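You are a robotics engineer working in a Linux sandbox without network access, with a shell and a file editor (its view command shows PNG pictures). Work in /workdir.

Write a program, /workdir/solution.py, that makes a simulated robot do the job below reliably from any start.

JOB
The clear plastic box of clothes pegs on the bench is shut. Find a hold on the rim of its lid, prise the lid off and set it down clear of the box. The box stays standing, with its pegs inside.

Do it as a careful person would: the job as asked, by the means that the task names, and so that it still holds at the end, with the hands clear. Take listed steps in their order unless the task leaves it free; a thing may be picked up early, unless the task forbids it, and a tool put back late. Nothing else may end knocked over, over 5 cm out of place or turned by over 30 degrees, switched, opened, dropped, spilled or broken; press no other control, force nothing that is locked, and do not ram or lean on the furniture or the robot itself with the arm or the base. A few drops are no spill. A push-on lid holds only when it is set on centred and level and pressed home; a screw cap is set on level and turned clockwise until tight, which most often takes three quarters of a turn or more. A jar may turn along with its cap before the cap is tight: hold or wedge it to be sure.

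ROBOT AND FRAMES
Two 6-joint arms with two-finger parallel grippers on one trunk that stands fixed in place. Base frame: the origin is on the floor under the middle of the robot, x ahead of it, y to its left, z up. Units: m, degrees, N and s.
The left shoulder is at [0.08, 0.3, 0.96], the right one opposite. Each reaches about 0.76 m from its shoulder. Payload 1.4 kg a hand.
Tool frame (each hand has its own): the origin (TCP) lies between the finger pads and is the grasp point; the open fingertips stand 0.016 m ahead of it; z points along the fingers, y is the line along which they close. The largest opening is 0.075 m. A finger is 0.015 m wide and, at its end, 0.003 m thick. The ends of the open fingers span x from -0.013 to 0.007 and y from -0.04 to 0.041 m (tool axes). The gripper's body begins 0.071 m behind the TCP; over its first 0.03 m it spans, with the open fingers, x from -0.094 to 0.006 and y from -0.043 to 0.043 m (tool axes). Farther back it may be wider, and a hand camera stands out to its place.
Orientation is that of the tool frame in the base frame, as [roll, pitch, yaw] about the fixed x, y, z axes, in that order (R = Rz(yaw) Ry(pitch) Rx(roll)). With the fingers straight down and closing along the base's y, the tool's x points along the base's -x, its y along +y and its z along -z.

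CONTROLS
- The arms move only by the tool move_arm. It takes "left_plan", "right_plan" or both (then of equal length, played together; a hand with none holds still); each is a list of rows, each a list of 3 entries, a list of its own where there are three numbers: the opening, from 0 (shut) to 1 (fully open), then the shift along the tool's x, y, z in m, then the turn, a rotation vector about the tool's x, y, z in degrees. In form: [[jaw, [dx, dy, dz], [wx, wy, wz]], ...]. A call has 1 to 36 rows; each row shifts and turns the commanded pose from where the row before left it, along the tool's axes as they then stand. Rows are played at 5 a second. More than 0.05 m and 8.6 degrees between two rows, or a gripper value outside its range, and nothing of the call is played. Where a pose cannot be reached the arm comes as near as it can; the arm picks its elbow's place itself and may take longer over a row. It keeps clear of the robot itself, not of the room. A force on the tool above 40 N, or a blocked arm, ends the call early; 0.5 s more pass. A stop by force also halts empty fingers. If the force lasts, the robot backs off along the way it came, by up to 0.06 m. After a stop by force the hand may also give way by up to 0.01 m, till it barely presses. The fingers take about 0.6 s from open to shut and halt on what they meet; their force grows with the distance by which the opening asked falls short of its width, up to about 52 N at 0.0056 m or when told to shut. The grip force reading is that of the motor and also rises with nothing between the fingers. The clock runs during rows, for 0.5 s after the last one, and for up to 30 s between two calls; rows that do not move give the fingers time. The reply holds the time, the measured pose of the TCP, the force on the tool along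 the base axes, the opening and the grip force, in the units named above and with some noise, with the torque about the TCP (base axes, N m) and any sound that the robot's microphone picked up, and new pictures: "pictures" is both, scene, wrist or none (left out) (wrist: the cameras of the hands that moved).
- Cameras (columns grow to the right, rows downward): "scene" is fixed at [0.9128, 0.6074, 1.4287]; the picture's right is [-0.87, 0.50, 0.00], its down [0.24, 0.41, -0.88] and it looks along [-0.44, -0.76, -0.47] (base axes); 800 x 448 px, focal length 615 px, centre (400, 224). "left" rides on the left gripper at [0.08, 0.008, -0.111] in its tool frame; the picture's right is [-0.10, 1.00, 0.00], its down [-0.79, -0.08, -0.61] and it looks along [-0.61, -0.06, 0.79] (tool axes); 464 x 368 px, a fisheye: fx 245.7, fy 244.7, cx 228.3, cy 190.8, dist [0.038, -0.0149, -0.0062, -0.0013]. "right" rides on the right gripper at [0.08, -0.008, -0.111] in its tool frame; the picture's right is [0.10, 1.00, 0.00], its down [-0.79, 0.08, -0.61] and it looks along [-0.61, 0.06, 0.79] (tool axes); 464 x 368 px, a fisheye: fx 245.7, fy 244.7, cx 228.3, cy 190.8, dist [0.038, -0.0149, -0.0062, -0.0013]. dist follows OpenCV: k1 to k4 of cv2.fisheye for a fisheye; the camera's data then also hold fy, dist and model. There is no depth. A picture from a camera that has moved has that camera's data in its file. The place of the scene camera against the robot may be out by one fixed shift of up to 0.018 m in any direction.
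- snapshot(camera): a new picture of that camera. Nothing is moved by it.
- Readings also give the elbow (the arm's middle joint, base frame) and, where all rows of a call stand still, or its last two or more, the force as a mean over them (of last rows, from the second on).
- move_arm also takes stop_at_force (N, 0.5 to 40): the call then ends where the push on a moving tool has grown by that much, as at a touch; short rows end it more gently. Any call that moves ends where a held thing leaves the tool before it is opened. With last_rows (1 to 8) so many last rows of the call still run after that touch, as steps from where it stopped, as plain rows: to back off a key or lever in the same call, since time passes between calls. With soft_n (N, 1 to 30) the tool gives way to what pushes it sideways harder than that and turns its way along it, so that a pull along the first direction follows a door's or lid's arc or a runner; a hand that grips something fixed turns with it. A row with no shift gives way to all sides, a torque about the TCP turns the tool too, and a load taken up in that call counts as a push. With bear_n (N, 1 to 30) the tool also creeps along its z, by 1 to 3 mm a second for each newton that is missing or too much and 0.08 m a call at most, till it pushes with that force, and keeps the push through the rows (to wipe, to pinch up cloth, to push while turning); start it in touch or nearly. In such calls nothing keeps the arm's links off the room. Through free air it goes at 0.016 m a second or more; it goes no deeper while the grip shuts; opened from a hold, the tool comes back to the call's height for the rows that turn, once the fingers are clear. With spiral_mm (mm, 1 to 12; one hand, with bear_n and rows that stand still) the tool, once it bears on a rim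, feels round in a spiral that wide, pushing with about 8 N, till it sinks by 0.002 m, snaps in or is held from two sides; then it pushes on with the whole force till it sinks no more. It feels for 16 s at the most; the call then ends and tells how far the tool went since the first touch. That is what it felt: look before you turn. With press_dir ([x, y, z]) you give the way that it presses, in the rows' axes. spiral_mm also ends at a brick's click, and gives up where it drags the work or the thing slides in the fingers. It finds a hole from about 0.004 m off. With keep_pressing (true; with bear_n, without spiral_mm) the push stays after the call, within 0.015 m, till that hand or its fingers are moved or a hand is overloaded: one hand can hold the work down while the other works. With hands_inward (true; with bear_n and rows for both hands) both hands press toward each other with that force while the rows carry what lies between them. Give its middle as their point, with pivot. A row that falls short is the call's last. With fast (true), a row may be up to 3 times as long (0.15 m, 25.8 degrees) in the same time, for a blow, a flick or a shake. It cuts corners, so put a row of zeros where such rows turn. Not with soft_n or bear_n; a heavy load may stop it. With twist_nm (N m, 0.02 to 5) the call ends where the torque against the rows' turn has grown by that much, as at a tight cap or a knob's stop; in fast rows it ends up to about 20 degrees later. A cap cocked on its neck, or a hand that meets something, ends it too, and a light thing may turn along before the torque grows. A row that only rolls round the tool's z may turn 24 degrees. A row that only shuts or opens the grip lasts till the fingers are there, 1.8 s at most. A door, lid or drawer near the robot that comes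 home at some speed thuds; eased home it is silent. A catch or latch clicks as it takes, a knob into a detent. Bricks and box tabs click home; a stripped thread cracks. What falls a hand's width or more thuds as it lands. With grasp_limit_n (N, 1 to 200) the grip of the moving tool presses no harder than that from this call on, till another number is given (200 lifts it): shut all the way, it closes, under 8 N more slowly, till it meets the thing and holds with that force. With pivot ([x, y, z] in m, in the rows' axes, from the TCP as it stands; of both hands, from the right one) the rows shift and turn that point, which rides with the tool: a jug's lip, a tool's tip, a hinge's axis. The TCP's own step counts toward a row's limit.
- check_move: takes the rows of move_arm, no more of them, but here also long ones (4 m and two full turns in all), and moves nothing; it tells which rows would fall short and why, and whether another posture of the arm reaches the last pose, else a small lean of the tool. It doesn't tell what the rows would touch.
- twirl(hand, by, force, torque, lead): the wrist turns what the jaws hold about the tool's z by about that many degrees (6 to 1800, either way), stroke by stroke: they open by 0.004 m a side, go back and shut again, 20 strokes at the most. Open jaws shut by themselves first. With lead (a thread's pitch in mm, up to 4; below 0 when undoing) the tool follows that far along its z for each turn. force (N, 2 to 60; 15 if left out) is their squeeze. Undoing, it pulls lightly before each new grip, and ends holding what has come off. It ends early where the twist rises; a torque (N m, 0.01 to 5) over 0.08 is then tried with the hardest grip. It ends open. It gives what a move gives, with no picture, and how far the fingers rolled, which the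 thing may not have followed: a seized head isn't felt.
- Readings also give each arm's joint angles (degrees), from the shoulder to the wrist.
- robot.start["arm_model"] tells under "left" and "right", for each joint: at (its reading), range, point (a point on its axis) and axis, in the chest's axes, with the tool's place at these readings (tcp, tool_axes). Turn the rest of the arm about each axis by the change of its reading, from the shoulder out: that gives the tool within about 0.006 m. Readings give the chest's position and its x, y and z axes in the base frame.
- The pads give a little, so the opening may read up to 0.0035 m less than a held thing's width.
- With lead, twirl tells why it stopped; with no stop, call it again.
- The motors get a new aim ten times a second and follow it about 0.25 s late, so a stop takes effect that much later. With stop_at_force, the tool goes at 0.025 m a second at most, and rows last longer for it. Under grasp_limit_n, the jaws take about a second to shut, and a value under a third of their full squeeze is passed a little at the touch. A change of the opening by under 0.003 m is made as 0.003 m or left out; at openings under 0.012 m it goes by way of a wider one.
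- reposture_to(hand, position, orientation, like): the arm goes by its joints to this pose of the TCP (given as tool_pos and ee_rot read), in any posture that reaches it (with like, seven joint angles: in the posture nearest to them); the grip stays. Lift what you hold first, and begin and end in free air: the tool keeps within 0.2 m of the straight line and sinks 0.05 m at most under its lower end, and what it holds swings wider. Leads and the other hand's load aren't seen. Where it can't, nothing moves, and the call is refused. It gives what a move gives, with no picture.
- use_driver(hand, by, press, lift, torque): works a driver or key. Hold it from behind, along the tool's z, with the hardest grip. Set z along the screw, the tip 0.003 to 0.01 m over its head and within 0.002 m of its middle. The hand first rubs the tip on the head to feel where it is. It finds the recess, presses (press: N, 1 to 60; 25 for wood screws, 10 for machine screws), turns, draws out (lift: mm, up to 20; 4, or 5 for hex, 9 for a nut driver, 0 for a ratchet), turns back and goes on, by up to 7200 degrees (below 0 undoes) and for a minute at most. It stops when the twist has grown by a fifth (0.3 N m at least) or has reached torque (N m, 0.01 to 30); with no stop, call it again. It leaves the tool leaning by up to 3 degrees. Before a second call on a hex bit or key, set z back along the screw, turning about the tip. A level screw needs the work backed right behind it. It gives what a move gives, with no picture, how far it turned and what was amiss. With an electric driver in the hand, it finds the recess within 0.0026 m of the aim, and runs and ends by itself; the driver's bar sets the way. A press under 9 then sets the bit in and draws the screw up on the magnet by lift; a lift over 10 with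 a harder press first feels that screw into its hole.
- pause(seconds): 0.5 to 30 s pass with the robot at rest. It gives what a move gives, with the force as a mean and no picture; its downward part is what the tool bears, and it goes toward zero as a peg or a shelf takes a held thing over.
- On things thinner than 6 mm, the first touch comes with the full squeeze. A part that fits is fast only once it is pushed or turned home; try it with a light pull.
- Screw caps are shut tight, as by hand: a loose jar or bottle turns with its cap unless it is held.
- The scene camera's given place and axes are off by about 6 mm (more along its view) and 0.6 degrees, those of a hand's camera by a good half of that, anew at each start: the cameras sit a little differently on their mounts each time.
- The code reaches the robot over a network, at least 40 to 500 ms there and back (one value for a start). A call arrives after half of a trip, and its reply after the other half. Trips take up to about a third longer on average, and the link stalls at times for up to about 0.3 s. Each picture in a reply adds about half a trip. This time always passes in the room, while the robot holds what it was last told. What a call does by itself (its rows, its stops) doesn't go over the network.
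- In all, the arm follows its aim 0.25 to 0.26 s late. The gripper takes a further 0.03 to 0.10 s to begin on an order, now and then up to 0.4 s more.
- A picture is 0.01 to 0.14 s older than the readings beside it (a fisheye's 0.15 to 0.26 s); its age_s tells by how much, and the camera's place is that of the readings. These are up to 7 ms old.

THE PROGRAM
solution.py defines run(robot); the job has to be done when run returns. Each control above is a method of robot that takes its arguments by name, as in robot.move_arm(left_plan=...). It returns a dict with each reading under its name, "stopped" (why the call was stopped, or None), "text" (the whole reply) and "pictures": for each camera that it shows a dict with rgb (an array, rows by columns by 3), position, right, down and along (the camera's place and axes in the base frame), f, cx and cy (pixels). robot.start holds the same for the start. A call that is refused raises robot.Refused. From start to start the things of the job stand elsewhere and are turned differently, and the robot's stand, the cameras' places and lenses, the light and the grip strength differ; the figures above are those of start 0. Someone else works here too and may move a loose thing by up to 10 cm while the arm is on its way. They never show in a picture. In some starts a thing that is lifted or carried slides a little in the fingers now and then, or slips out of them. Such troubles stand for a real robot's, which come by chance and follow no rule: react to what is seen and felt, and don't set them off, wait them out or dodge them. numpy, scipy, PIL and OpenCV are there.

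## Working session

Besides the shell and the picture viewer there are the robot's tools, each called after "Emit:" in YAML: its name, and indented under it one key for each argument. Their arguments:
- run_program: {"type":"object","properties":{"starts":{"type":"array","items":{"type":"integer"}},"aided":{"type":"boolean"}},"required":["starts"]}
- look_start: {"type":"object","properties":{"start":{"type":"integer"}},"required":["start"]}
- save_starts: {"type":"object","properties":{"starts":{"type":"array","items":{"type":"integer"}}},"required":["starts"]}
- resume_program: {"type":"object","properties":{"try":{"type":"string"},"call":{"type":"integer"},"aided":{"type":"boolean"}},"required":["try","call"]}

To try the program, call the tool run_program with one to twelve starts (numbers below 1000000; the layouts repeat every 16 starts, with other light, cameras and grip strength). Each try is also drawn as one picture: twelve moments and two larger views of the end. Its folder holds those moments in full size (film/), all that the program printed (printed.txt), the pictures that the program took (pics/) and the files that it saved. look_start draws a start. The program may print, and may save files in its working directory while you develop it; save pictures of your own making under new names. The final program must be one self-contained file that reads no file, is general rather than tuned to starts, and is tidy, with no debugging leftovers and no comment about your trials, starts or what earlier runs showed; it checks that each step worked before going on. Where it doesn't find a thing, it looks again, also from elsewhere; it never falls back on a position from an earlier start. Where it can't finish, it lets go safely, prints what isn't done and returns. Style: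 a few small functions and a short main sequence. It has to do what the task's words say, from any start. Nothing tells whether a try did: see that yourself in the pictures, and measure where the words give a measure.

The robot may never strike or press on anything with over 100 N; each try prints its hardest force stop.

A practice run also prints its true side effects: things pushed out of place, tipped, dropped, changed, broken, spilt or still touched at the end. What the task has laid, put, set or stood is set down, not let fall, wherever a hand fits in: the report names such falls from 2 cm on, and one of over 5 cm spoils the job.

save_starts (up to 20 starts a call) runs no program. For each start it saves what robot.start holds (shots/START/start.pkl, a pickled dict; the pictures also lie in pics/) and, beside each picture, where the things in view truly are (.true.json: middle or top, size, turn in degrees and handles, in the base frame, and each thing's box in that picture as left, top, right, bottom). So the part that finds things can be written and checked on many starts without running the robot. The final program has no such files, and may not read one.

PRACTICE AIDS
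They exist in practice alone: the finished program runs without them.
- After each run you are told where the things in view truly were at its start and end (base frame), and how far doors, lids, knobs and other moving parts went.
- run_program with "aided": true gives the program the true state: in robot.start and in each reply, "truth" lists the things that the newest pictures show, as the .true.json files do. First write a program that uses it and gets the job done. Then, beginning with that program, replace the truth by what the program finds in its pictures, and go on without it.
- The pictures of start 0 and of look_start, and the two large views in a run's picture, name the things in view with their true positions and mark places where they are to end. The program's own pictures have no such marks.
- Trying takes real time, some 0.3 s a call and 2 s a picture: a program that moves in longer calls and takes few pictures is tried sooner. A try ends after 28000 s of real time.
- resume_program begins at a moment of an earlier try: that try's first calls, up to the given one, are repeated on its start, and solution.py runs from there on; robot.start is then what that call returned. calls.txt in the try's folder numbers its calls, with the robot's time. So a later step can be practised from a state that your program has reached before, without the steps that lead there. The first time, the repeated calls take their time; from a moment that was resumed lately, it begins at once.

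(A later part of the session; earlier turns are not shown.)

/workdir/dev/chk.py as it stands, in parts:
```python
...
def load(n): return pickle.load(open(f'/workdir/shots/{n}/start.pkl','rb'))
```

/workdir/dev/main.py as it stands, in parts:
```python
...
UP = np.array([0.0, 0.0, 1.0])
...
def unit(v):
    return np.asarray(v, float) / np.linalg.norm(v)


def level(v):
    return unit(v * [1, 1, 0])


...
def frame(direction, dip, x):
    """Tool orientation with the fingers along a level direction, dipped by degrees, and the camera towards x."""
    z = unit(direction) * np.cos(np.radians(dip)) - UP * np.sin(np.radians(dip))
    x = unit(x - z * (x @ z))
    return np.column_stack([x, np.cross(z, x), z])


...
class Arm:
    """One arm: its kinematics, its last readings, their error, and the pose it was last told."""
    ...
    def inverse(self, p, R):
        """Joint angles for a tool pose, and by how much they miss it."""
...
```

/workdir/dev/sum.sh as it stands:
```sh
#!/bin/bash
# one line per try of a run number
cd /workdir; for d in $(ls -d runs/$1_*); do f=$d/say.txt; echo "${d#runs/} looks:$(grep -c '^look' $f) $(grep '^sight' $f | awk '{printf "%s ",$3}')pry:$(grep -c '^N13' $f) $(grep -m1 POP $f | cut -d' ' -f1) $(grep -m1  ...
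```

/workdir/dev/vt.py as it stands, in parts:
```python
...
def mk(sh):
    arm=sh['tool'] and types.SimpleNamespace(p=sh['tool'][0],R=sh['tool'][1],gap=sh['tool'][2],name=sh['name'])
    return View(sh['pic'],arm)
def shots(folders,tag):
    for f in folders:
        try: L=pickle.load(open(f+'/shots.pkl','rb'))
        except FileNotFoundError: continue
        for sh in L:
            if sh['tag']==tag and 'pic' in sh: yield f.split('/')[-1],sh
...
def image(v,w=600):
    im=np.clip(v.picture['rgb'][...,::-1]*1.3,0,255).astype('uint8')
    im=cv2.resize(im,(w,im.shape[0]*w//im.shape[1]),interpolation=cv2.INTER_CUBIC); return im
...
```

Emit:
run_program:
  starts: [8012,9016,101,102,103,107,110,122]

```text
start 8012: the program ran to its end; ended at 64 s after 37 calls; force stops 0; side effects: none; picture: runs/032_start8012/film.png
truly, at the start (base frame, m): storage box middle [0.593, 0.051, 0.897], turned -151.0 degrees; clothes peg middle [0.547, 0.081, 0.844], turned -61.0 degrees; peg jaw middle [0.553, 0.08, 0.844], turned to -0.0 degrees (shut 0.0, open 14.0); clothes peg middle [0.527, 0.067, 0.844], turned -64.0 degrees; peg jaw middle [0.533, 0.065, 0.844], turned to -0.0 degrees (shut 0.0, open 14.0); clothes peg middle [0.57, 0.088, 0.844], turned -59.0 degrees; peg jaw middle [0.577, 0.087, 0.844], turned to -0.0 degrees (shut 0.0, open 14.0); clothes peg middle [0.59, 0.102, 0.844], turned -57.0 degrees; peg jaw middle [0.597, 0.101, 0.844], turned to -0.0 degrees (shut 0.0, open 14.0); clothes peg middle [0.61, 0.116, 0.844], turned -64.0 degrees; peg jaw middle [0.617, 0.115, 0.844], turned to -0.0 degrees (shut 0.0, open 14.0); storage box lid middle [0.593, 0.051, 0.96], turned -151.0 degrees; clothes peg middle [0.57, -0.011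, 0.844], turned -66.0 degrees; peg jaw middle [0.577, -0.013, 0.844], turned to -0.0 degrees (shut 0.0, open 14.0); clothes peg middle [0.594, -0.004, 0.844], turned -64.0 degrees; peg jaw middle [0.601, -0.006, 0.844], turned to -0.0 degrees (shut 0.0, open 14.0)
truly, at the end (base frame, m): storage box middle [0.593, 0.042, 0.897], turned -157.0 degrees; storage box lid middle [0.594, 0.411, 0.842], turned -132.0 degrees; clothes peg middle [0.528, 0.065, 0.844], turned -69.0 degrees; clothes peg middle [0.55, 0.078, 0.844], turned -67.0 degrees; peg jaw middle [0.535, 0.063, 0.844], turned to -0.0 degrees (shut 0.0, open 14.0); peg jaw middle [0.556, 0.075, 0.844], turned to -0.0 degrees (shut 0.0, open 14.0); clothes peg middle [0.574, 0.082, 0.844], turned -65.0 degrees; peg jaw middle [0.581, 0.08, 0.844], turned to -0.0 degrees (shut 0.0, open 14.0); clothes peg middle [0.595, 0.094, 0.844], turned -64.0 degrees; peg jaw middle [0.602, 0.092, 0.844], turned to -0.0 degrees (shut 0.0, open 14.0); clothes peg middle [0.616, 0.106, 0.844], turned -70.0 degrees; peg jaw middle [0.623, 0.104, 0.844], turned to -0.0 degrees (shut 0.0, open 14.0); clothes peg middle [0.563, -0.018, 0.844], turned -72.0 degrees
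truly, parts that move: peg jaw turns from 0 (shut) to 14 (open) degrees: -0 at the start, -0 to -0 on the way, -0 at the end; peg jaw turns from 0 (shut) to 14 (open) degrees: -0 at the start, -0 to -0 on the way, -0 at the end; peg jaw turns from 0 (shut) to 14 (open) degrees: -0 at the start, -0 to -0 on the way, -0 at the end; peg jaw turns from 0 (shut) to 14 (open) degrees: -0 at the start, -0 to -0 on the way, -0 at the end; peg jaw turns from 0 (shut) to 14 (open) degrees: -0 at the start, -0 to -0 on the way, -0 at the end; peg jaw turns from 0 (shut) to 14 (open) degrees: -0 at the start, -0 to -0 on the way, -0 at the end; peg jaw turns from 0 (shut) to 14 (open) degrees: -0 at the start, -0 to -0 on the way, -0 at the end; peg jaw turns from 0 (shut) to 14 (open) degrees: -0 at the start, -0 to -0 on the way, -0 at the end
Done: the lid lies on the bench, clear of the box.

start 9016: the program ran to its end; ended at 66 s after 37 calls; force stops 0; side effects: none; picture: runs/032_start9016/film.png
truly, at the start (base frame, m): storage box middle [0.581, 0.037, 0.897], turned -166.0 degrees; clothes peg middle [0.521, 0.07, 0.844], turned -79.0 degrees; peg jaw middle [0.527, 0.067, 0.844], turned to -0.0 degrees (shut 0.0, open 14.0); clothes peg middle [0.544, 0.079, 0.844], turned -77.0 degrees; peg jaw middle [0.551, 0.075, 0.844], turned to -0.0 degrees (shut 0.0, open 14.0); clothes peg middle [0.569, 0.078, 0.844], turned -75.0 degrees; peg jaw middle [0.575, 0.075, 0.844], turned to -0.0 degrees (shut 0.0, open 14.0); clothes peg middle [0.592, 0.087, 0.844], turned -73.0 degrees; peg jaw middle [0.598, 0.084, 0.844], turned to -0.0 degrees (shut 0.0, open 14.0); clothes peg middle [0.614, 0.096, 0.844], turned -80.0 degrees; peg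 jaw middle [0.62, 0.092, 0.844], turned to -0.0 degrees (shut 0.0, open 14.0); clothes peg middle [0.542, -0.016, 0.844], turned -81.0 degrees; peg jaw middle [0.548, -0.02, 0.844], turned to -0.0 degrees (shut 0.0, open 14.0); storage box lid middle [0.581, 0.037, 0.96], turned -166.0 degrees; clothes peg middle [0.567, -0.017, 0.844], turned -79.0 degrees; peg jaw middle [0.573, -0.02, 0.844], turned to -0.0 degrees (shut 0.0, open 14.0)
truly, at the end (base frame, m): storage box middle [0.575, 0.051, 0.897], turned -170.0 degrees; storage box lid middle [0.595, 0.367, 0.842], turned -92.0 degrees; clothes peg middle [0.517, 0.087, 0.844], turned -82.0 degrees; peg jaw middle [0.523, 0.083, 0.844], turned to -0.0 degrees (shut 0.0, open 14.0); clothes peg middle [0.54, 0.094, 0.844], turned -80.0 degrees; peg jaw middle [0.546, 0.091, 0.844], turned to -0.0 degrees (shut 0.0, open 14.0); clothes peg middle [0.565, 0.093, 0.844], turned -78.0 degrees; peg jaw middle [0.571, 0.089, 0.844], turned to -0.0 degrees (shut 0.0, open 14.0); clothes peg middle [0.588, 0.1, 0.844], turned -76.0 degrees; peg jaw middle [0.595, 0.097, 0.844], turned to -0.0 degrees (shut 0.0, open 14.0); clothes peg middle [0.611, 0.107, 0.844], turned -83.0 degrees; peg jaw middle [0.617, 0.103, 0.844], turned to -0.0 degrees (shut 0.0, open 14.0)
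truly, parts that move: peg jaw turns from 0 (shut) to 14 (open) degrees: -0 at the start, -0 to -0 on the way, -0 at the end; peg jaw turns from 0 (shut) to 14 (open) degrees: -0 at the start, -0 to -0 on the way, -0 at the end; peg jaw turns from 0 (shut) to 14 (open) degrees: -0 at the start, -0 to -0 on the way, -0 at the end; peg jaw turns from 0 (shut) to 14 (open) degrees: -0 at the start, -0 to -0 on the way, -0 at the end; peg jaw turns from 0 (shut) to 14 (open) degrees: -0 at the start, -0 to -0 on the way, -0 at the end; peg jaw turns from 0 (shut) to 14 (open) degrees: -0 at the start, -0 to -0 on the way, -0 at the end; peg jaw turns from 0 (shut) to 14 (open) degrees: -0 at the start, -0 to -0 on the way, -0 at the end; peg jaw turns from 0 (shut) to 14 (open) degrees: -0 at the start, -0 to -0 on the way, -0 at the end
Done: the lid lies on the bench, clear of the box.

start 101: the program ran to its end; ended at 68 s after 40 calls; force stops 0; side effects: none; picture: runs/032_start101/film.png
truly, at the start (base frame, m): storage box middle [0.583, -0.004, 0.897], turned -119.0 degrees; peg jaw middle [0.57, 0.063, 0.844], turned to -0.0 degrees (shut 0.0, open 14.0); clothes peg middle [0.518, -0.025, 0.844], turned -32.0 degrees; clothes peg middle [0.563, 0.06, 0.844], turned -33.0 degrees; clothes peg middle [0.596, -0.069, 0.844], turned -34.0 degrees; peg jaw middle [0.525, -0.023, 0.844], turned to -0.0 degrees (shut 0.0, open 14.0); peg jaw middle [0.56, 0.041, 0.844], turned to -0.0 degrees (shut 0.0, open 14.0); peg jaw middle [0.602, -0.067, 0.844], turned to -0.0 degrees (shut 0.0, open 14.0); clothes peg middle [0.554, 0.038, 0.844], turned -26.0 degrees; clothes peg middle [0.527, -0.002, 0.844], turned -30.0 degrees; peg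 jaw middle [0.551, 0.018, 0.844], turned to -0.0 degrees (shut 0.0, open 14.0); clothes peg middle [0.613, -0.051, 0.844], turned -32.0 degrees; clothes peg middle [0.544, 0.015, 0.844], turned -28.0 degrees; peg jaw middle [0.534, 0.0, 0.844], turned to -0.0 degrees (shut 0.0, open 14.0); peg jaw middle [0.619, -0.049, 0.844], turned to -0.0 degrees (shut 0.0, open 14.0); clothes peg middle [0.622, -0.028, 0.844], turned -30.0 degrees
truly, at the end (base frame, m): storage box middle [0.581, 0.011, 0.897], turned -104.0 degrees; storage box lid middle [0.64, -0.285, 0.842], turned -106.0 degrees; peg jaw middle [0.548, 0.072, 0.844], turned to -0.0 degrees (shut 0.0, open 14.0); clothes peg middle [0.542, 0.068, 0.844], turned -17.0 degrees; peg jaw middle [0.545, 0.048, 0.844], turned to -0.0 degrees (shut 0.0, open 14.0); clothes peg middle [0.522, -0.027, 0.844], turned -16.0 degrees; clothes peg middle [0.54, 0.044, 0.844], turned -11.0 degrees; peg jaw middle [0.528, -0.023, 0.844], turned to -0.0 degrees (shut 0.0, open 14.0); peg jaw middle [0.542, 0.024, 0.844], turned to -0.0 degrees (shut 0.0, open 14.0); clothes peg middle [0.537, 0.02, 0.844], turned -12.0 degrees
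truly, parts that move: peg jaw turns from 0 (shut) to 14 (open) degrees: -0 at the start, -0 to -0 on the way, -0 at the end; peg jaw turns from 0 (shut) to 14 (open) degrees: -0 at the start, -0 to -0 on the way, -0 at the end; peg jaw turns from 0 (shut) to 14 (open) degrees: -0 at the start, -0 to -0 on the way, -0 at the end; peg jaw turns from 0 (shut) to 14 (open) degrees: -0 at the start, -0 to -0 on the way, -0 at the end; peg jaw turns from 0 (shut) to 14 (open) degrees: -0 at the start, -0 to -0 on the way, -0 at the end; peg jaw turns from 0 (shut) to 14 (open) degrees: -0 at the start, -0 to -0 on the way, -0 at the end; peg jaw turns from 0 (shut) to 14 (open) degrees: -0 at the start, -0 to -0 on the way, -0 at the end; peg jaw turns from 0 (shut) to 14 (open) degrees: -0 at the start, -0 to -0 on the way, -0 at the end
Done: the lid lies on the bench, clear of the box.

start 102: the program ran to its end; ended at 69 s after 40 calls; force stops 0; side effects: none; picture: runs/032_start102/film.png
truly, at the start (base frame, m): storage box middle [0.601, -0.016, 0.897], turned -70.0 degrees; clothes peg middle [0.575, -0.079, 0.844], turned 18.0 degrees; peg jaw middle [0.578, -0.073, 0.844], turned to -0.0 degrees (shut 0.0, open 14.0); clothes peg middle [0.564, -0.057, 0.844], turned 20.0 degrees; peg jaw middle [0.566, -0.051, 0.844], turned to -0.0 degrees (shut 0.0, open 14.0); clothes peg middle [0.561, -0.033, 0.844], turned 22.0 degrees; peg jaw middle [0.542, 0.017, 0.844], turned to -0.0 degrees (shut 0.0, open 14.0); peg jaw middle [0.563, -0.026, 0.844], turned to -0.0 degrees (shut 0.0, open 14.0); clothes peg middle [0.539, 0.01, 0.844], turned 17.0 degrees; clothes peg middle [0.55, -0.011, 0.844], turned 24.0 degrees; peg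 jaw middle [0.552, -0.004, 0.844], turned to -0.0 degrees (shut 0.0, open 14.0); peg jaw middle [0.633, 0.051, 0.844], turned to -0.0 degrees (shut 0.0, open 14.0); clothes peg middle [0.631, 0.044, 0.844], turned 23.0 degrees; storage box lid middle [0.601, -0.016, 0.96], turned -70.0 degrees; peg jaw middle [0.636, 0.026, 0.844], turned to -0.0 degrees (shut 0.0, open 14.0); clothes peg middle [0.658, -0.048, 0.844], turned 15.0 degrees
truly, at the end (base frame, m): storage box middle [0.59, -0.016, 0.897], turned -82.0 degrees; storage box lid middle [0.604, 0.312, 0.842], turned 1.0 degrees; clothes peg middle [0.553, -0.075, 0.844], turned 6.0 degrees; peg jaw middle [0.557, -0.069, 0.844], turned to -0.0 degrees (shut 0.0, open 14.0); peg jaw middle [0.539, 0.028, 0.844], turned to -0.0 degrees (shut 0.0, open 14.0); clothes peg middle [0.546, -0.051, 0.844], turned 8.0 degrees; clothes peg middle [0.535, 0.022, 0.844], turned 5.0 degrees; peg jaw middle [0.55, -0.045, 0.844], turned to -0.0 degrees (shut 0.0, open 14.0)
truly, parts that move: peg jaw turns from 0 (shut) to 14 (open) degrees: -0 at the start, -0 to -0 on the way, -0 at the end; peg jaw turns from 0 (shut) to 14 (open) degrees: -0 at the start, -0 to -0 on the way, -0 at the end; peg jaw turns from 0 (shut) to 14 (open) degrees: -0 at the start, -0 to -0 on the way, -0 at the end; peg jaw turns from 0 (shut) to 14 (open) degrees: -0 at the start, -0 to -0 on the way, -0 at the end; peg jaw turns from 0 (shut) to 14 (open) degrees: -0 at the start, -0 to -0 on the way, -0 at the end; peg jaw turns from 0 (shut) to 14 (open) degrees: -0 at the start, -0 to -0 on the way, -0 at the end; peg jaw turns from 0 (shut) to 14 (open) degrees: -0 at the start, -0 to -0 on the way, -0 at the end; peg jaw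 turns from 0 (shut) to 14 (open) degrees: -0 at the start, -0 to -0 on the way, -0 at the end
Done: the lid lies on the bench, clear of the box.

start 103: the program ran to its end; ended at 67 s after 38 calls; force stops 0; side effects: none; picture: runs/032_start103/film.png
truly, at the start (base frame, m): storage box middle [0.665, -0.1, 0.897], turned -93.0 degrees; clothes peg middle [0.616, -0.148, 0.844], turned -6.0 degrees; peg jaw middle [0.621, -0.143, 0.844], turned to -0.0 degrees (shut 0.0, open 14.0); clothes peg middle [0.614, -0.123, 0.844], turned -4.0 degrees; peg jaw middle [0.619, -0.118, 0.844], turned to -0.0 degrees (shut 0.0, open 14.0); clothes peg middle [0.622, -0.1, 0.844], turned -1.0 degrees; peg jaw middle [0.627, -0.094, 0.844], turned to -0.0 degrees (shut 0.0, open 14.0); clothes peg middle [0.62, -0.075, 0.844], turned 1.0 degrees; peg jaw middle [0.625, -0.07, 0.844], turned to -0.0 degrees (shut 0.0, open 14.0); clothes peg middle [0.618, -0.051, 0.844], turned -6.0 degrees; peg jaw middle [0.624, -0.046, 0.844], turned to -0.0 degrees (shut 0.0, open 14.0); storage box lid middle [0.665, -0.1, 0.96], turned -93.0 degrees; clothes peg middle [0.705, -0.152, 0.844], turned -8.0 degrees; peg jaw middle [0.71, -0.148, 0.844], turned to -0.0 degrees (shut 0.0, open 14.0); clothes peg middle [0.712, -0.129, 0.844], turned -6.0 degrees; peg jaw middle [0.717, -0.124, 0.844], turned to -0.0 degrees (shut 0.0, open 14.0)
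truly, at the end (base frame, m): storage box middle [0.647, -0.113, 0.897], turned -99.0 degrees; storage box lid middle [0.654, 0.204, 0.842], turned 6.0 degrees; clothes peg middle [0.593, -0.159, 0.844], turned -12.0 degrees; peg jaw middle [0.598, -0.155, 0.844], turned to -0.0 degrees (shut 0.0, open 14.0); clothes peg middle [0.594, -0.134, 0.844], turned -10.0 degrees; peg jaw middle [0.599, -0.129, 0.844], turned to -0.0 degrees (shut 0.0, open 14.0); clothes peg middle [0.604, -0.11, 0.844], turned -7.0 degrees; peg jaw middle [0.609, -0.105, 0.844], turned to -0.0 degrees (shut 0.0, open 14.0); clothes peg middle [0.605, -0.086, 0.844], turned -5.0 degrees; peg jaw middle [0.61, -0.081, 0.844], turned to -0.0 degrees (shut 0.0, open 14.0); clothes peg middle [0.681, -0.173, 0.844], turned -14.0 degrees; peg jaw middle [0.687, -0.169, 0.844], turned to -0.0 degrees (shut 0.0, open 14.0); clothes peg middle [0.605, -0.061, 0.844], turned -12.0 degrees
truly, parts that move: peg jaw turns from 0 (shut) to 14 (open) degrees: -0 at the start, -0 to -0 on the way, -0 at the end; peg jaw turns from 0 (shut) to 14 (open) degrees: -0 at the start, -0 to -0 on the way, -0 at the end; peg jaw turns from 0 (shut) to 14 (open) degrees: -0 at the start, -0 to -0 on the way, -0 at the end; peg jaw turns from 0 (shut) to 14 (open) degrees: -0 at the start, -0 to -0 on the way, -0 at the end; peg jaw turns from 0 (shut) to 14 (open) degrees: -0 at the start, -0 to -0 on the way, -0 at the end; peg jaw turns from 0 (shut) to 14 (open) degrees: -0 at the start, -0 to -0 on the way, -0 at the end; peg jaw turns from 0 (shut) to 14 (open) degrees: -0 at the start, -0 to -0 on the way, -0 at the end; peg jaw turns from 0 (shut) to 14 (open) degrees: -0 at the start, -0 to -0 on the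 way, -0 at the end
Done: the lid lies on the bench, clear of the box.

start 107: the program ran to its end; ended at 71 s after 39 calls; force stops 0; side effects: none; picture: runs/032_start107/film.png
truly, at the start (base frame, m): storage box middle [0.663, -0.084, 0.897], turned -87.0 degrees; clothes peg middle [0.619, -0.136, 0.844], turned 0.0 degrees; peg jaw middle [0.624, -0.131, 0.844], turned to -0.0 degrees (shut 0.0, open 14.0); clothes peg middle [0.615, -0.112, 0.844], turned 2.0 degrees; peg jaw middle [0.619, -0.107, 0.844], turned to -0.0 degrees (shut 0.0, open 14.0); clothes peg middle [0.62, -0.088, 0.844], turned 4.0 degrees; peg jaw middle [0.624, -0.082, 0.844], turned to -0.0 degrees (shut 0.0, open 14.0); clothes peg middle [0.616, -0.064, 0.844], turned 6.0 degrees; peg jaw middle [0.62, -0.058, 0.844], turned to -0.0 degrees (shut 0.0, open 14.0); clothes peg middle [0.612, -0.04, 0.844], turned -1.0 degrees; peg jaw middle [0.616, -0.035, 0.844], turned to -0.0 degrees (shut 0.0, open 14.0); storage box lid middle [0.663, -0.084, 0.96], turned -87.0 degrees; clothes peg middle [0.708, -0.132, 0.844], turned -2.0 degrees; peg jaw middle [0.713, -0.127, 0.844], turned to -0.0 degrees (shut 0.0, open 14.0); clothes peg middle [0.713, -0.108, 0.844], turned 0.0 degrees; peg jaw middle [0.717, -0.103, 0.844], turned to -0.0 degrees (shut 0.0, open 14.0)
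truly, at the end (base frame, m): storage box middle [0.65, -0.087, 0.897], turned -93.0 degrees; storage box lid middle [0.652, 0.221, 0.842], turned 0.0 degrees; clothes peg middle [0.601, -0.135, 0.844], turned -6.0 degrees; peg jaw middle [0.606, -0.13, 0.844], turned to -0.0 degrees (shut 0.0, open 14.0); clothes peg middle [0.599, -0.11, 0.844], turned -4.0 degrees; peg jaw middle [0.604, -0.105, 0.844], turned to -0.0 degrees (shut 0.0, open 14.0); clothes peg middle [0.607, -0.087, 0.844], turned -1.0 degrees; peg jaw middle [0.612, -0.082, 0.844], turned to -0.0 degrees (shut 0.0, open 14.0); clothes peg middle [0.605, -0.063, 0.844], turned 1.0 degrees; peg jaw middle [0.61, -0.057, 0.844], turned to -0.0 degrees (shut 0.0, open 14.0)
truly, parts that move: peg jaw turns from 0 (shut) to 14 (open) degrees: -0 at the start, -0 to -0 on the way, -0 at the end; peg jaw turns from 0 (shut) to 14 (open) degrees: -0 at the start, -0 to -0 on the way, -0 at the end; peg jaw turns from 0 (shut) to 14 (open) degrees: -0 at the start, -0 to -0 on the way, -0 at the end; peg jaw turns from 0 (shut) to 14 (open) degrees: -0 at the start, -0 to -0 on the way, -0 at the end; peg jaw turns from 0 (shut) to 14 (open) degrees: -0 at the start, -0 to -0 on the way, -0 at the end; peg jaw turns from 0 (shut) to 14 (open) degrees: -0 at the start, -0 to -0 on the way, -0 at the end; peg jaw turns from 0 (shut) to 14 (open) degrees: -0 at the start, -0 to -0 on the way, -0 at the end; peg jaw turns from 0 (shut) to 14 (open) degrees: -0 at the start, -0 to -0 on the way, -0 at the end
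Done: the lid lies on the bench, clear of the box.

start 110: the program ran to its end; ended at 72 s after 40 calls; force stops 0; side effects: none; picture: runs/032_start110/film.png
truly, at the start (base frame, m): storage box middle [0.605, -0.108, 0.897], turned -38.0 degrees; clothes peg middle [0.538, -0.119, 0.844], turned 49.0 degrees; peg jaw middle [0.537, -0.112, 0.844], turned to -0.0 degrees (shut 0.0, open 14.0); peg jaw middle [0.557, -0.124, 0.844], turned to -0.0 degrees (shut 0.0, open 14.0); clothes peg middle [0.559, -0.131, 0.844], turned 56.0 degrees; peg jaw middle [0.594, -0.156, 0.844], turned to -0.0 degrees (shut 0.0, open 14.0); peg jaw middle [0.578, -0.136, 0.844], turned to -0.0 degrees (shut 0.0, open 14.0); clothes peg middle [0.58, -0.143, 0.844], turned 54.0 degrees; clothes peg middle [0.595, -0.163, 0.844], turned 52.0 degrees; peg jaw middle [0.615, -0.168, 0.844], turned to -0.0 degrees (shut 0.0, open 14.0); clothes peg middle [0.616, -0.175, 0.844], turned 50.0 degrees; storage box lid middle [0.605, -0.108, 0.96], turned -38.0 degrees; peg jaw middle [0.612, -0.054, 0.844], turned to -0.0 degrees (shut 0.0, open 14.0); clothes peg middle [0.614, -0.061, 0.844], turned 53.0 degrees; peg jaw middle [0.597, -0.034, 0.844], turned to -0.0 degrees (shut 0.0, open 14.0); clothes peg middle [0.599, -0.041, 0.844], turned 55.0 degrees
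truly, at the end (base frame, m): storage box middle [0.602, -0.099, 0.897], turned -26.0 degrees; peg jaw middle [0.536, -0.116, 0.844], turned to -0.0 degrees (shut 0.0, open 14.0); clothes peg middle [0.539, -0.122, 0.844], turned 60.0 degrees; peg jaw middle [0.559, -0.124, 0.844], turned to -0.0 degrees (shut 0.0, open 14.0); clothes peg middle [0.562, -0.13, 0.844], turned 67.0 degrees; peg jaw middle [0.582, -0.132, 0.844], turned to -0.0 degrees (shut 0.0, open 14.0); clothes peg middle [0.585, -0.139, 0.844], turned 65.0 degrees; peg jaw middle [0.601, -0.149, 0.844], turned to -0.0 degrees (shut 0.0, open 14.0); clothes peg middle [0.604, -0.155, 0.844], turned 64.0 degrees; storage box lid middle [0.662, -0.415, 0.842], turned -84.0 degrees; peg jaw middle [0.625, -0.157, 0.844], turned to -0.0 degrees (shut 0.0, open 14.0); clothes peg middle [0.628, -0.163, 0.844], turned 61.0 degrees
truly, parts that move: peg jaw turns from 0 (shut) to 14 (open) degrees: -0 at the start, -0 to -0 on the way, -0 at the end; peg jaw turns from 0 (shut) to 14 (open) degrees: -0 at the start, -0 to -0 on the way, -0 at the end; peg jaw turns from 0 (shut) to 14 (open) degrees: -0 at the start, -0 to -0 on the way, -0 at the end; peg jaw turns from 0 (shut) to 14 (open) degrees: -0 at the start, -0 to -0 on the way, -0 at the end; peg jaw turns from 0 (shut) to 14 (open) degrees: -0 at the start, -0 to -0 on the way, -0 at the end; peg jaw turns from 0 (shut) to 14 (open) degrees: -0 at the start, -0 to -0 on the way, -0 at the end; peg jaw turns from 0 (shut) to 14 (open) degrees: -0 at the start, -0 to -0 on the way, -0 at the end; peg jaw turns from 0 (shut) to 14 (open) degrees: -0 at the start, -0 to -0 on the way, -0 at the end
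Done: the lid lies on the bench, clear of the box.

start 122: the program ran to its end; ended at 67 s after 38 calls; force stops 0; side effects: none; picture: runs/032_start122/film.png
truly, at the start (base frame, m): storage box middle [0.617, -0.063, 0.897], turned 98.0 degrees; peg jaw middle [0.571, -0.121, 0.844], turned to -0.0 degrees (shut 0.0, open 14.0); clothes peg middle [0.575, -0.115, 0.844], turned -169.0 degrees; peg jaw middle [0.574, -0.097, 0.844], turned to -0.0 degrees (shut 0.0, open 14.0); clothes peg middle [0.578, -0.09, 0.844], turned -171.0 degrees; peg jaw middle [0.567, -0.073, 0.844], turned to -0.0 degrees (shut 0.0, open 14.0); clothes peg middle [0.571, -0.067, 0.844], turned -173.0 degrees; peg jaw middle [0.561, -0.05, 0.844], turned to -0.0 degrees (shut 0.0, open 14.0); clothes peg middle [0.565, -0.044, 0.844], turned -175.0 degrees; peg jaw middle [0.564, -0.025, 0.844], turned to -0.0 degrees (shut 0.0, open 14.0); clothes peg middle [0.568, -0.019, 0.844], turned -177.0 degrees; storage box lid middle [0.617, -0.063, 0.96], turned 98.0 degrees; peg jaw middle [0.668, -0.108, 0.844], turned to -0.0 degrees (shut 0.0, open 14.0); clothes peg middle [0.672, -0.102, 0.844], turned -175.0 degrees; peg jaw middle [0.662, -0.085, 0.844], turned to -0.0 degrees (shut 0.0, open 14.0); clothes peg middle [0.666, -0.079, 0.844], turned -168.0 degrees
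truly, at the end (base frame, m): storage box middle [0.616, -0.065, 0.897], turned 92.0 degrees; storage box lid middle [0.59, 0.234, 0.842], turned -178.0 degrees; peg jaw middle [0.563, -0.118, 0.844], turned to -0.0 degrees (shut 0.0, open 14.0); clothes peg middle [0.567, -0.112, 0.844], turned -175.0 degrees; peg jaw middle [0.569, -0.093, 0.844], turned to -0.0 degrees (shut 0.0, open 14.0); clothes peg middle [0.573, -0.088, 0.844], turned -178.0 degrees; peg jaw middle [0.565, -0.069, 0.844], turned to -0.0 degrees (shut 0.0, open 14.0); clothes peg middle [0.57, -0.063, 0.844], turned -179.0 degrees; peg jaw middle [0.561, -0.045, 0.844], turned to -0.0 degrees (shut 0.0, open 14.0); clothes peg middle [0.566, -0.04, 0.844], turned 178.0 degrees; peg jaw middle [0.661, -0.115, 0.844], turned to -0.0 degrees (shut 0.0, open 14.0)
truly, parts that move: peg jaw turns from 0 (shut) to 14 (open) degrees: -0 at the start, -0 to -0 on the way, -0 at the end; peg jaw turns from 0 (shut) to 14 (open) degrees: -0 at the start, -0 to -0 on the way, -0 at the end; peg jaw turns from 0 (shut) to 14 (open) degrees: -0 at the start, -0 to -0 on the way, -0 at the end; peg jaw turns from 0 (shut) to 14 (open) degrees: -0 at the start, -0 to -0 on the way, -0 at the end; peg jaw turns from 0 (shut) to 14 (open) degrees: -0 at the start, -0 to -0 on the way, -0 at the end; peg jaw turns from 0 (shut) to 14 (open) degrees: -0 at the start, -0 to -0 on the way, -0 at the end; peg jaw turns from 0 (shut) to 14 (open) degrees: -0 at the start, -0 to -0 on the way, -0 at the end; peg jaw turns from 0 (shut) to 14 (open) degrees: -0 at the start, -0 to -0 on the way, -0 at the end
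Done: the lid lies on the bench, clear of the box.
```

```bash
cd /workdir; cp dev/main.py dev/main_032.py; dev/sum.sh 032; cat runs/030_start8012/say.txt | cut -c1-200; cat runs/032_start8012/say.txt | cut -c1-200; cat runs/030_start8012/calls.txt | tail -30
```

```text
032_start101 looks:1 s0.78 s0.67 pry:1 N13 22 [0. 0.] w0.184 right like:-0.14 gap 12.9 lid right 0.77 0.84 [ 649. -299.] 0.096 
032_start102 looks:1 s0.79 s0.68 pry:1 N26 -16 [0. 0.] w0.184 left like:0.05 gap 12.9 lid left 0.72 0.87 [605. 322.] 0.1 
032_start103 looks:1 s0.84 s0.73 pry:1 N13 0 [-31. 0.] like:0.06 gap 12.8 lid left 0.66 0.86 [663. 187.] 0.086 
032_start107 looks:1 s0.86 s0.71 pry:1 N26 -3 [-40. 0.] like:-0.08 gap 12.7 lid left 0.77 0.85 [661. 209.] 0.091 
032_start110 looks:1 s0.83 s0.65 pry:1 N26 17 [0. 0.] w0.236 right like:0.03 gap 12.9 lid right 0.73 0.86 [ 669. -411.] 0.069 
032_start122 looks:1 s0.83 s0.68 pry:1 N13 -6 [0. 0.] w0.184 left like:-0.09 gap 12.6 lid left 0.73 0.87 [600. 235.] 0.088 
032_start8012 looks:1 s0.83 s0.65 pry:1 N13 -17 [0. 0.] w0.236 left like:0.08 gap 12.6 lid left 0.7 0.81 [602. 415.] 0.091 
032_start9016 looks:1 s0.87 s0.71 pry:1 N13 -2 [0. 0.] w0.236 left like:0.18 gap 13.0 lid left 0.76 0.83 [586. 365.] 0.093 
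look  scene s0.85 eat [583.  55.] 28 tilt[ 0.3 -0.3] dz10 | left s0.76 eat [602.  51.] 31 tilt[ 1.5 -3.5] dz-4 | right s0.66 eat [601.  41.] 29 tilt[ 1.3 -1.7] dz-1
sight left s0.84 eat [587.  50.] 210 tilt[-1.7 -3.6] dz10
short gap 45.1 off [-3.  0. -4.]  
pinched gap 12.9 off [  6. -10.   1.]  
slid -17 [0. 0.] w0.236 left gap 12.9  
sight right s0.66 eat [585.  44.] 188 tilt[2.  1.3] dz2
short gap 12.9 off [-2. -1.  3.]  
N7 U0 g59 n-111 t-22 z941 lean 5.8 gap 58.8/0 F 6,2,-3 B 5,-1  
N5 U5 g59 n-112 t-20 z948 lean 5.9 gap 59.2/1 F 5,-3,6 B 4,6  
N5 U7 g59 n-113 t-20 z956 lean 6.0 gap 59.2/0 F 5,-4,7 B 6,7  
N13 U7 g64 n-110 t-21 z959 lean 6.0 gap 63.3/0 F 12,1,5 B 12,5  
N19 U9 g68 n-106 t-23 z962 lean 6.1 gap 68.8/2 F 18,1,6 B 17,6 POP  heard: pop
N0 U0 g68 n-113 t-18 z952 lean 6.1 gap 68.4/0 F 1,-2,-0 B 1,1 POP 
slid 17 [0. 0.] w0.236 left gap 12.9  
before left s0.64 eat [582.  43.] 204 tilt[-3.3 -3.5] dz11
lifted gap 12.9 off [ -0.   0. -23.]  
likeness 0.06
FAILED a move was stopped (stopped in row 6 (left hand): the held thing left the tool; the commanded pose is now the measured one)
lid left 0.67 0.51 [654. 192.] 0.001
lid right 0.67 0.36 [ 845. -321.] 0.179
lid left 0.69 0.49 [652. 198.] 0.0
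lid right 0.69 0.33 [ 718. -458.] 0.208
look  scene s0.51 eat [621.  47.] 21 tilt[-0.2  1.7] dz-1 | left s0.52 eat [601.  26.] 30 tilt[ 4.4 -4.6] dz0 | right s0.52 eat [620. 241.] 116 tilt[0.8 5. ] dz17
look  scene s0.34 eat [476. 172.] 165 tilt[-0.1  0.1] dz-6 | left s0.45 eat [556. 158.] 54 tilt[-4.7 -3.6] dz7 | right s0.53 eat [587.  20.] 19 tilt[ 4.6 -2.2] dz-19
FAILED the shut box is not to be seen
lid left 0.65 0.52 [650. 196.] 0.003
lid right 0.65 0.35 [ 857. -346.] 0.225
lid left 0.69 0.5 [659. 200.] 0.001
lid right 0.69 0.36 [ 832. -317.] 0.129
look  scene s0.51 eat [622.  43.] 21 tilt[0.2 1.7] dz1 | left s0.52 eat [597.  28.] 29 tilt[ 4.1 -4.9] dz-2 | right s0.52 eat [599. 288.] 25 tilt[-1.7  0.6] dz9
look  scene s0.36 eat [632.  34.] 21 tilt[0.1 1.9] dz-12 | left s0.48 eat [627.  51.] 21 tilt[-1.6  1. ] dz13 | right s0.55 eat [578.   9.] 17 tilt[ 6.1 -3.8] dz-34
FAILED the shut box is not to be seen
lid left 0.66 0.51 [651. 197.] 0.004
lid right 0.66 0.36 [ 926. -325.] 0.253
lid left 0.7 0.5 [652. 195.] 0.001
lid right 0.7 0.35 [ 751. -452.] 0.219
look  scene s0.48 eat [615.  45.] 20 tilt[0.  1.3] dz-3 | left s0.53 eat [599.  30.] 29 tilt[ 3.8 -4.2] dz1 | right s0.50 eat [592. 279.] 26 tilt[-2.1  0.5] dz18
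look  scene s0.36 eat [632.  37.] 21 tilt[-0.1  1.8] dz-14 | left s0.47 eat [559. 148.] 53 tilt[-3.4 -4.4] dz-0 | right s0.53 eat [584.  23.] 18 tilt[ 4.4 -3. ] dz-23
FAILED the shut box is not to be seen
lid left 0.66 0.54 [647. 195.] 0.001
lid right 0.66 0.34 [ 825. -317.] 0.165
lid left 0.7 0.49 [653. 198.] 0.002
lid right 0.7 0.36 [ 790. -352.] 0.135
lid left 0.67 0.53 [651. 195.] 0.003
lid right 0.67 0.35 [ 809. -332.] 0.168
lid left 0.71 0.5 [654. 196.] 0.002
lid right 0.71 0.35 [ 833. -300.] 0.121
look  scene s0.85 eat [583.  56.] 28 tilt[ 0.2 -0.3] dz10 | left s0.75 eat [602.  53.] 30 tilt[ 1.  -3.2] dz-5 | right s0.67 eat [601.  42.] 28 tilt[ 1.1 -1.8] dz-1
sight left s0.83 eat [586.  51.] 210 tilt[-1.7 -3.8] dz10
short gap 45.1 off [-3.  2. -6.]  
pinched gap 12.9 off [ 12. -20.   1.]  
slid -17 [0. 0.] w0.236 left gap 12.9  
sight right s0.65 eat [586.  43.] 188 tilt[2.  1.5] dz3
short gap 12.9 off [-1. -2.  3.]  
N7 U0 g59 n-109 t-22 z940 lean 5.3 gap 58.8/0 F 7,-1,0 B 6,-3  
N5 U5 g59 n-110 t-20 z947 lean 5.6 gap 59.2/1 F 6,-4,7 B 5,4  
N5 U7 g59 n-110 t-19 z955 lean 5.6 gap 59.2/2 F 7,-5,9 B 7,5  
N13 U7 g64 n-107 t-20 z959 lean 5.7 gap 64.4/2 F 14,-2,8 B 13,7 POP  heard: pop
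N0 U0 g64 n-112 t-17 z952 lean 5.8 gap 64.4/0 F 0,1,-2 B 1,0 POP 
slid 17 [0. 0.] w0.236 left gap 12.9  
before left s0.64 eat [582.  43.] 205 tilt[-3.1 -4. ] dz11
lifted gap 12.9 off [ -2.   2. -21.]  
likeness 0.08
low gap 12.6 off [-8.  5. 12.]  
lid left 0.7 0.81 [602. 415.] 0.091
74 130.1 s move_arm
75 130.2 s snapshot
76 130.3 s snapshot
77 130.5 s snapshot
78 137.7 s move_arm
79 137.8 s snapshot
80 138.0 s snapshot
81 138.2 s snapshot
82 144.9 s move_arm
83 145.1 s snapshot
84 145.2 s snapshot
85 145.4 s snapshot
86 152.2 s move_arm
87 153.3 s move_arm
88 154.4 s move_arm
89 154.4 s snapshot
90 154.6 s snapshot
91 154.8 s snapshot
92 161.8 s move_arm
93 161.9 s snapshot
94 162.1 s snapshot
95 162.2 s snapshot
96 169.3 s move_arm
97 169.4 s snapshot
98 169.6 s snapshot
99 169.8 s snapshot
100 176.9 s move_arm
101 177.0 s snapshot
102 177.2 s snapshot
103 177.3 s snapshot
```

```bash
cd /workdir && cat > dev/t15.py <<'E'
from vt import *
ims=[]
for f in ['runs/031_start4','runs/031_start22','runs/031_start17','runs/031_start13']:
    L=[sh for _,sh in shots([f],'fallen')]
    for sh in (L[1],L[5]):
        v=mk(sh)
        crop=lambda a: cv2.resize(a[20:260,40:430],None,fx=1.25,fy=1.25,interpolation=cv2.INTER_CUBIC)
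        g=lambda a: cv2.cvtColor(np.clip(np.nan_to_num(a),0,255).astype('uint8'),cv2.COLOR_GRAY2BGR)
        ims+= [crop(image(v,464)), crop(g(128+500*(v.tint-np.nanmedian(v.tint)))), crop(g(128+250*(v.cues.sum(-1)-np.nanmedian(v.cues.sum(-1)))))]
rows=[np.hstack(ims[i:i+3]) for i in range(0,len(ims),3)]
cv2.imwrite('/tmp/m.png',np.vstack(rows[:6]))
E
python3 dev/t15.py
```

```text
(no output)
```

View /tmp/m.png

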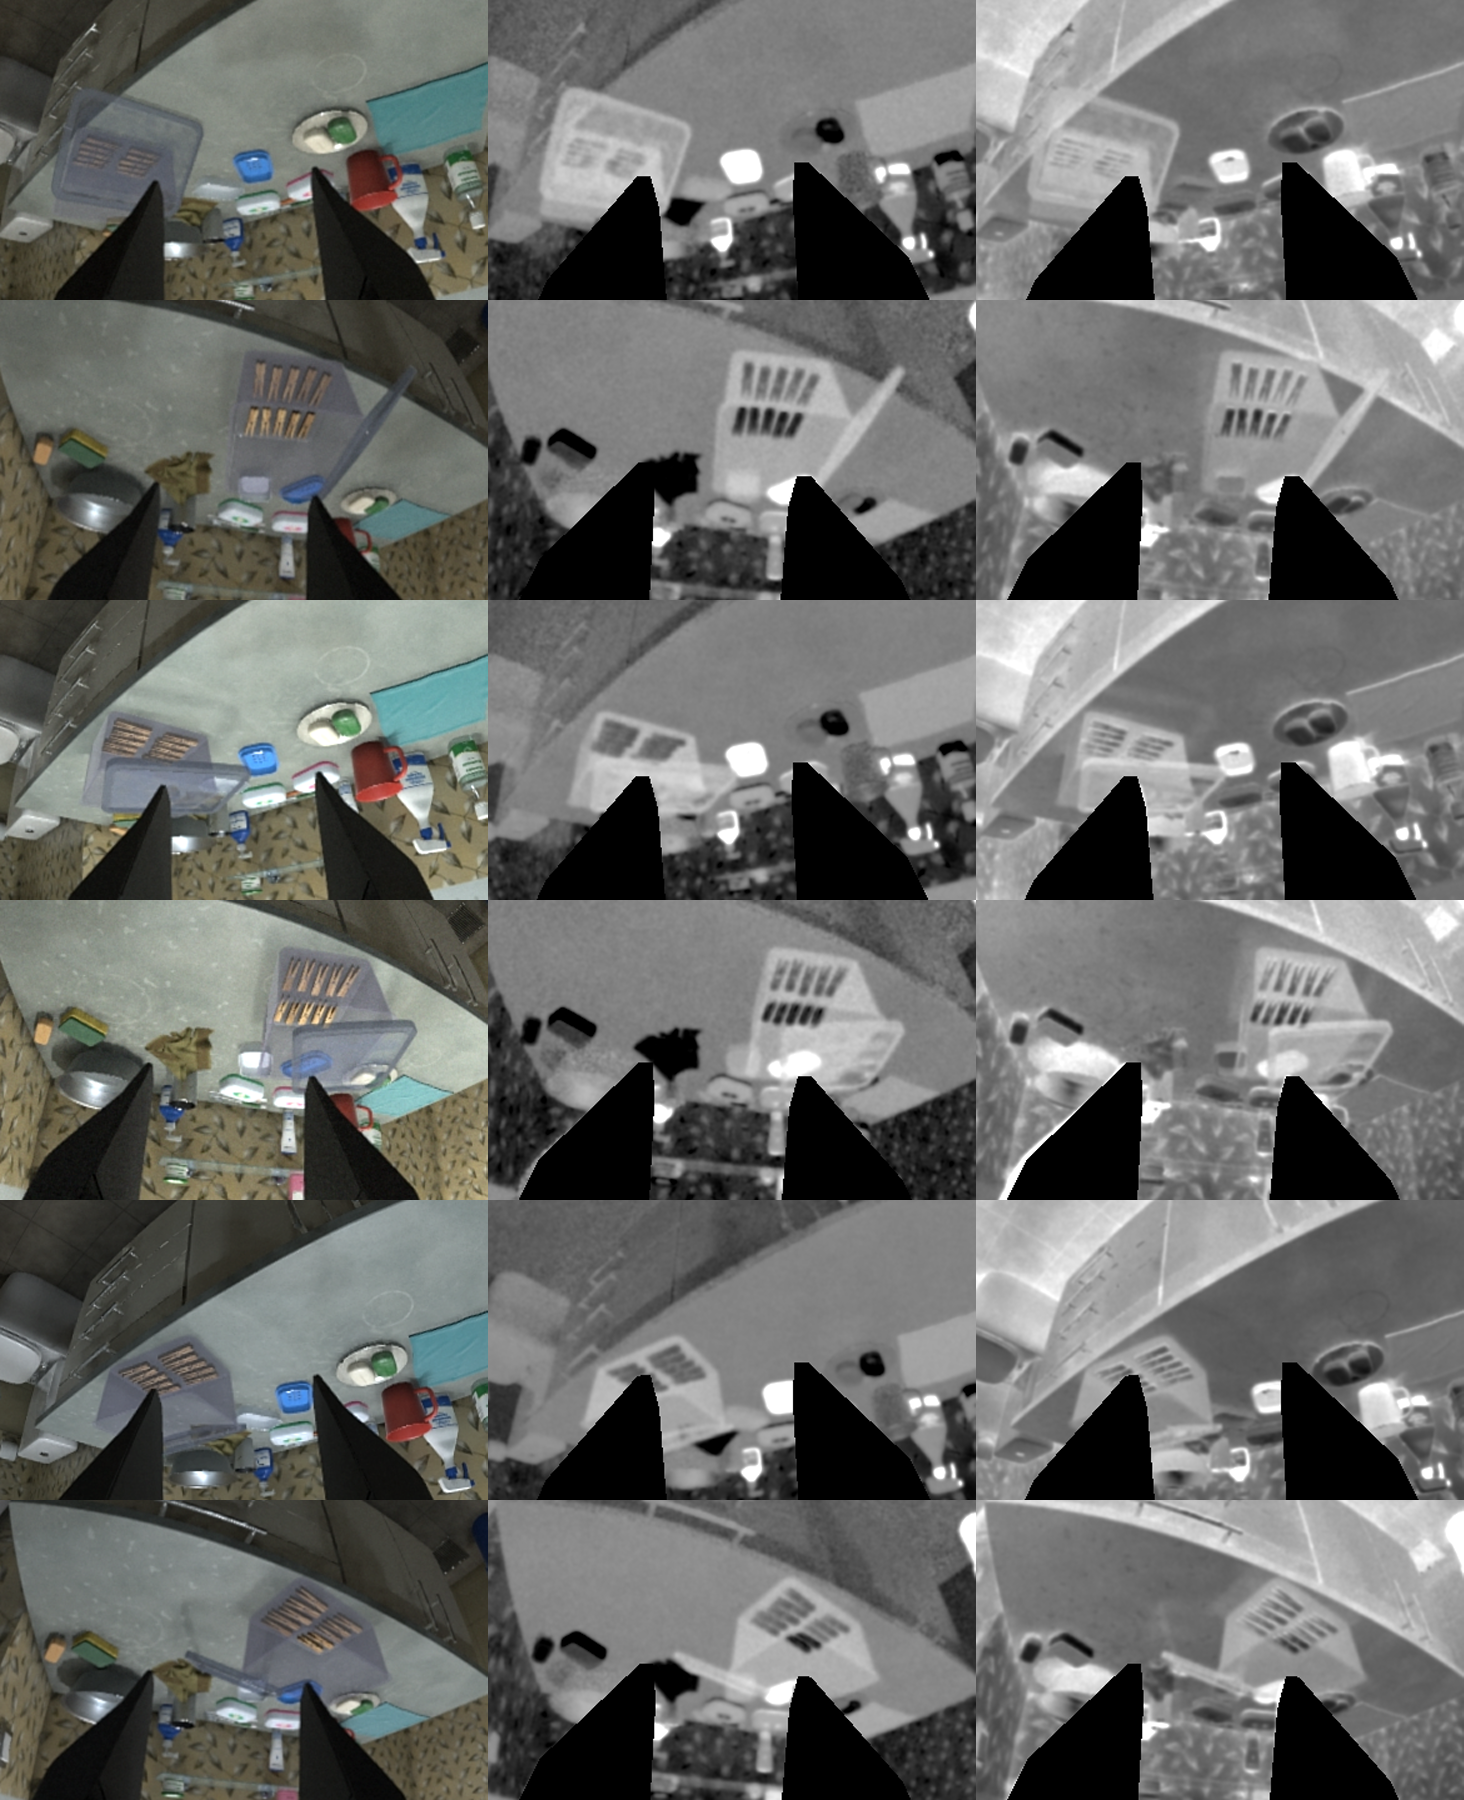

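```bash
cd /workdir && cat > dev/t16.py <<'E'
from vt import *
ST=pickle.load(open('/workdir/shots/15/start.pkl','rb'))
arm=Arm('left',ST)
print(arm.points.round(3), arm.tool[0])
for by in (-0.1,0.05,0.19):
  for x,dy,z in ((0.45,0.15,1.2),(0.5,0.15,1.2),(0.5,0.12,1.25),(0.55,0.12,1.2),(0.45,0.12,1.28),(0.5,0.15,1.15)):
    p=np.array([x,max(by+dy,0.1),z]); tgt=np.array([0.6,by+0.06,0.92])
    out=[]
    for dip in (45,55,65):
        R=frame(level(np.array([0.75,by,0])-p),dip,-UP); q,m=arm.inverse(p,R)
        cam=p+R@[0.08,0,-0.111]; d=unit(tgt-cam); dt=R.T@d
        out.append(f"dip{dip} miss{m*1000:.0f} q{np.degrees(q).round().astype(int)[2:4]} camdip{np.degrees(np.arcsin(-d[2])):.0f} off{np.degrees(np.arctan2(-dt[0],dt[2])):.0f}")
    print(by,p,' | '.join(out))
ims=[]
for f in sorted(glob.glob('runs/031_*')):
    L=[sh for _,sh in shots([f],'fallen')]
    for sh in (L[4],L[5]):
        v=mk(sh)
        c=np.nan_to_num(v.cues.sum(-1),nan=-3)
        k=cv2.getStructuringElement(cv2.MORPH_ELLIPSE,(13,13))
        th=cv2.morphologyEx(c,cv2.MORPH_TOPHAT,k); t2=cv2.morphologyEx(np.nan_to_num(v.tint,nan=-3),cv2.MORPH_TOPHAT,k)
        crop=lambda a: a[20:240,60:410]
        g=lambda a: cv2.cvtColor(np.clip(np.nan_to_num(a),0,255).astype('uint8'),cv2.COLOR_GRAY2BGR)
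        ims+= [crop(image(v,464)), crop(g(255*np.minimum(th/0.12,t2/0.06)))]
cv2.imwrite('/tmp/m.png',np.vstack([np.hstack(ims[i:i+4]) for i in range(0,len(ims),4)]))
E
python3 dev/t16.py
```

```text
[[0.06  0.3   0.919]
 [0.08  0.3   0.96 ]
 [0.198 0.3   1.196]
 [0.441 0.3   1.126]
 [0.48  0.3   1.052]
 [0.441 0.3   1.016]] [0.3967 0.3011 0.8854]
-0.1 [0.45 0.1  1.2 ] dip45 miss15 q[19 86] camdip42 off3 | dip55 miss36 q[12 88] camdip44 off11 | dip65 miss74 q[ 6 88] camdip47 off18
-0.1 [0.5 0.1 1.2] dip45 miss31 q[ 9 86] camdip45 off-0 | dip55 miss51 q[ 2 88] camdip47 off7 | dip65 miss79 q[ 2 88] camdip50 off14
-0.1 [0.5  0.1  1.25] dip45 miss62 q[ 6 88] camdip49 off-4 | dip55 miss79 q[ 2 88] camdip51 off3 | dip65 miss105 q[ 2 88] camdip54 off11
-0.1 [0.55 0.1  1.2 ] dip45 miss58 q[ 2 86] camdip47 off-3 | dip55 miss78 q[ 2 88] camdip50 off4 | dip65 miss98 q[ 2 88] camdip53 off11
-0.1 [0.45 0.1  1.28] dip45 miss53 q[25 78] camdip48 off-4 | dip55 miss81 q[ 8 88] camdip51 off4 | dip65 miss110 q[ 6 88] camdip53 off12
-0.1 [0.5  0.1  1.15] dip45 miss0 q[29 75] camdip40 off5 | dip55 miss26 q[ 2 88] camdip43 off12 | dip65 miss57 q[ 2 88] camdip46 off19
0.05 [0.45 0.2  1.2 ] dip45 miss0 q[36 82] camdip44 off1 | dip55 miss44 q[ 2 88] camdip47 off8 | dip65 miss82 q[ 6 88] camdip50 off15
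0.05 [0.5 0.2 1.2] dip45 miss19 q[10 88] camdip48 off-4 | dip55 miss47 q[ 2 88] camdip51 off4 | dip65 miss79 q[ 2 88] camdip54 off11
0.05 [0.5  0.17 1.25] dip45 miss47 q[ 7 88] camdip54 off-9 | dip55 miss69 q[ 2 88] camdip57 off-2 | dip65 miss99 q[ 2 88] camdip59 off6
0.05 [0.55 0.17 1.2 ] dip45 miss43 q[ 2 88] camdip55 off-10 | dip55 miss62 q[ 2 88] camdip58 off-3 | dip65 miss87 q[ 2 88] camdip61 off4
0.05 [0.45 0.17 1.28] dip45 miss53 q[25 79] camdip52 off-7 | dip55 miss76 q[ 9 88] camdip54 off1 | dip65 miss108 q[ 6 88] camdip57 off8
0.05 [0.5  0.2  1.15] dip45 miss0 q[47 69] camdip43 off2 | dip55 miss14 q[ 2 88] camdip46 off9 | dip65 miss59 q[ 2 88] camdip50 off15
0.19 [0.45 0.34 1.2 ] dip45 miss48 q[18 88] camdip44 off1 | dip55 miss63 q[ 5 88] camdip47 off8 | dip65 miss98 q[ 6 88] camdip50 off15
0.19 [0.5  0.34 1.2 ] dip45 miss25 q[10 88] camdip48 off-4 | dip55 miss63 q[ 2 88] camdip51 off4 | dip65 miss92 q[ 2 88] camdip54 off11
0.19 [0.5  0.31 1.25] dip45 miss45 q[ 7 88] camdip54 off-9 | dip55 miss74 q[ 2 88] camdip57 off-2 | dip65 miss104 q[ 2 88] camdip59 off6
0.19 [0.55 0.31 1.2 ] dip45 miss38 q[ 2 88] camdip55 off-10 | dip55 miss61 q[ 2 88] camdip58 off-3 | dip65 miss87 q[ 2 88] camdip61 off4
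0.19 [0.45 0.31 1.28] dip45 miss71 q[25 80] camdip52 off-7 | dip55 miss82 q[ 9 88] camdip54 off1 | dip65 miss115 q[ 6 88] camdip57 off8
0.19 [0.5  0.34 1.15] dip45 miss0 q[36 81] camdip43 off2 | dip55 miss30 q[ 6 88] camdip46 off9 | dip65 miss74 q[ 2 88] camdip50 off15
```

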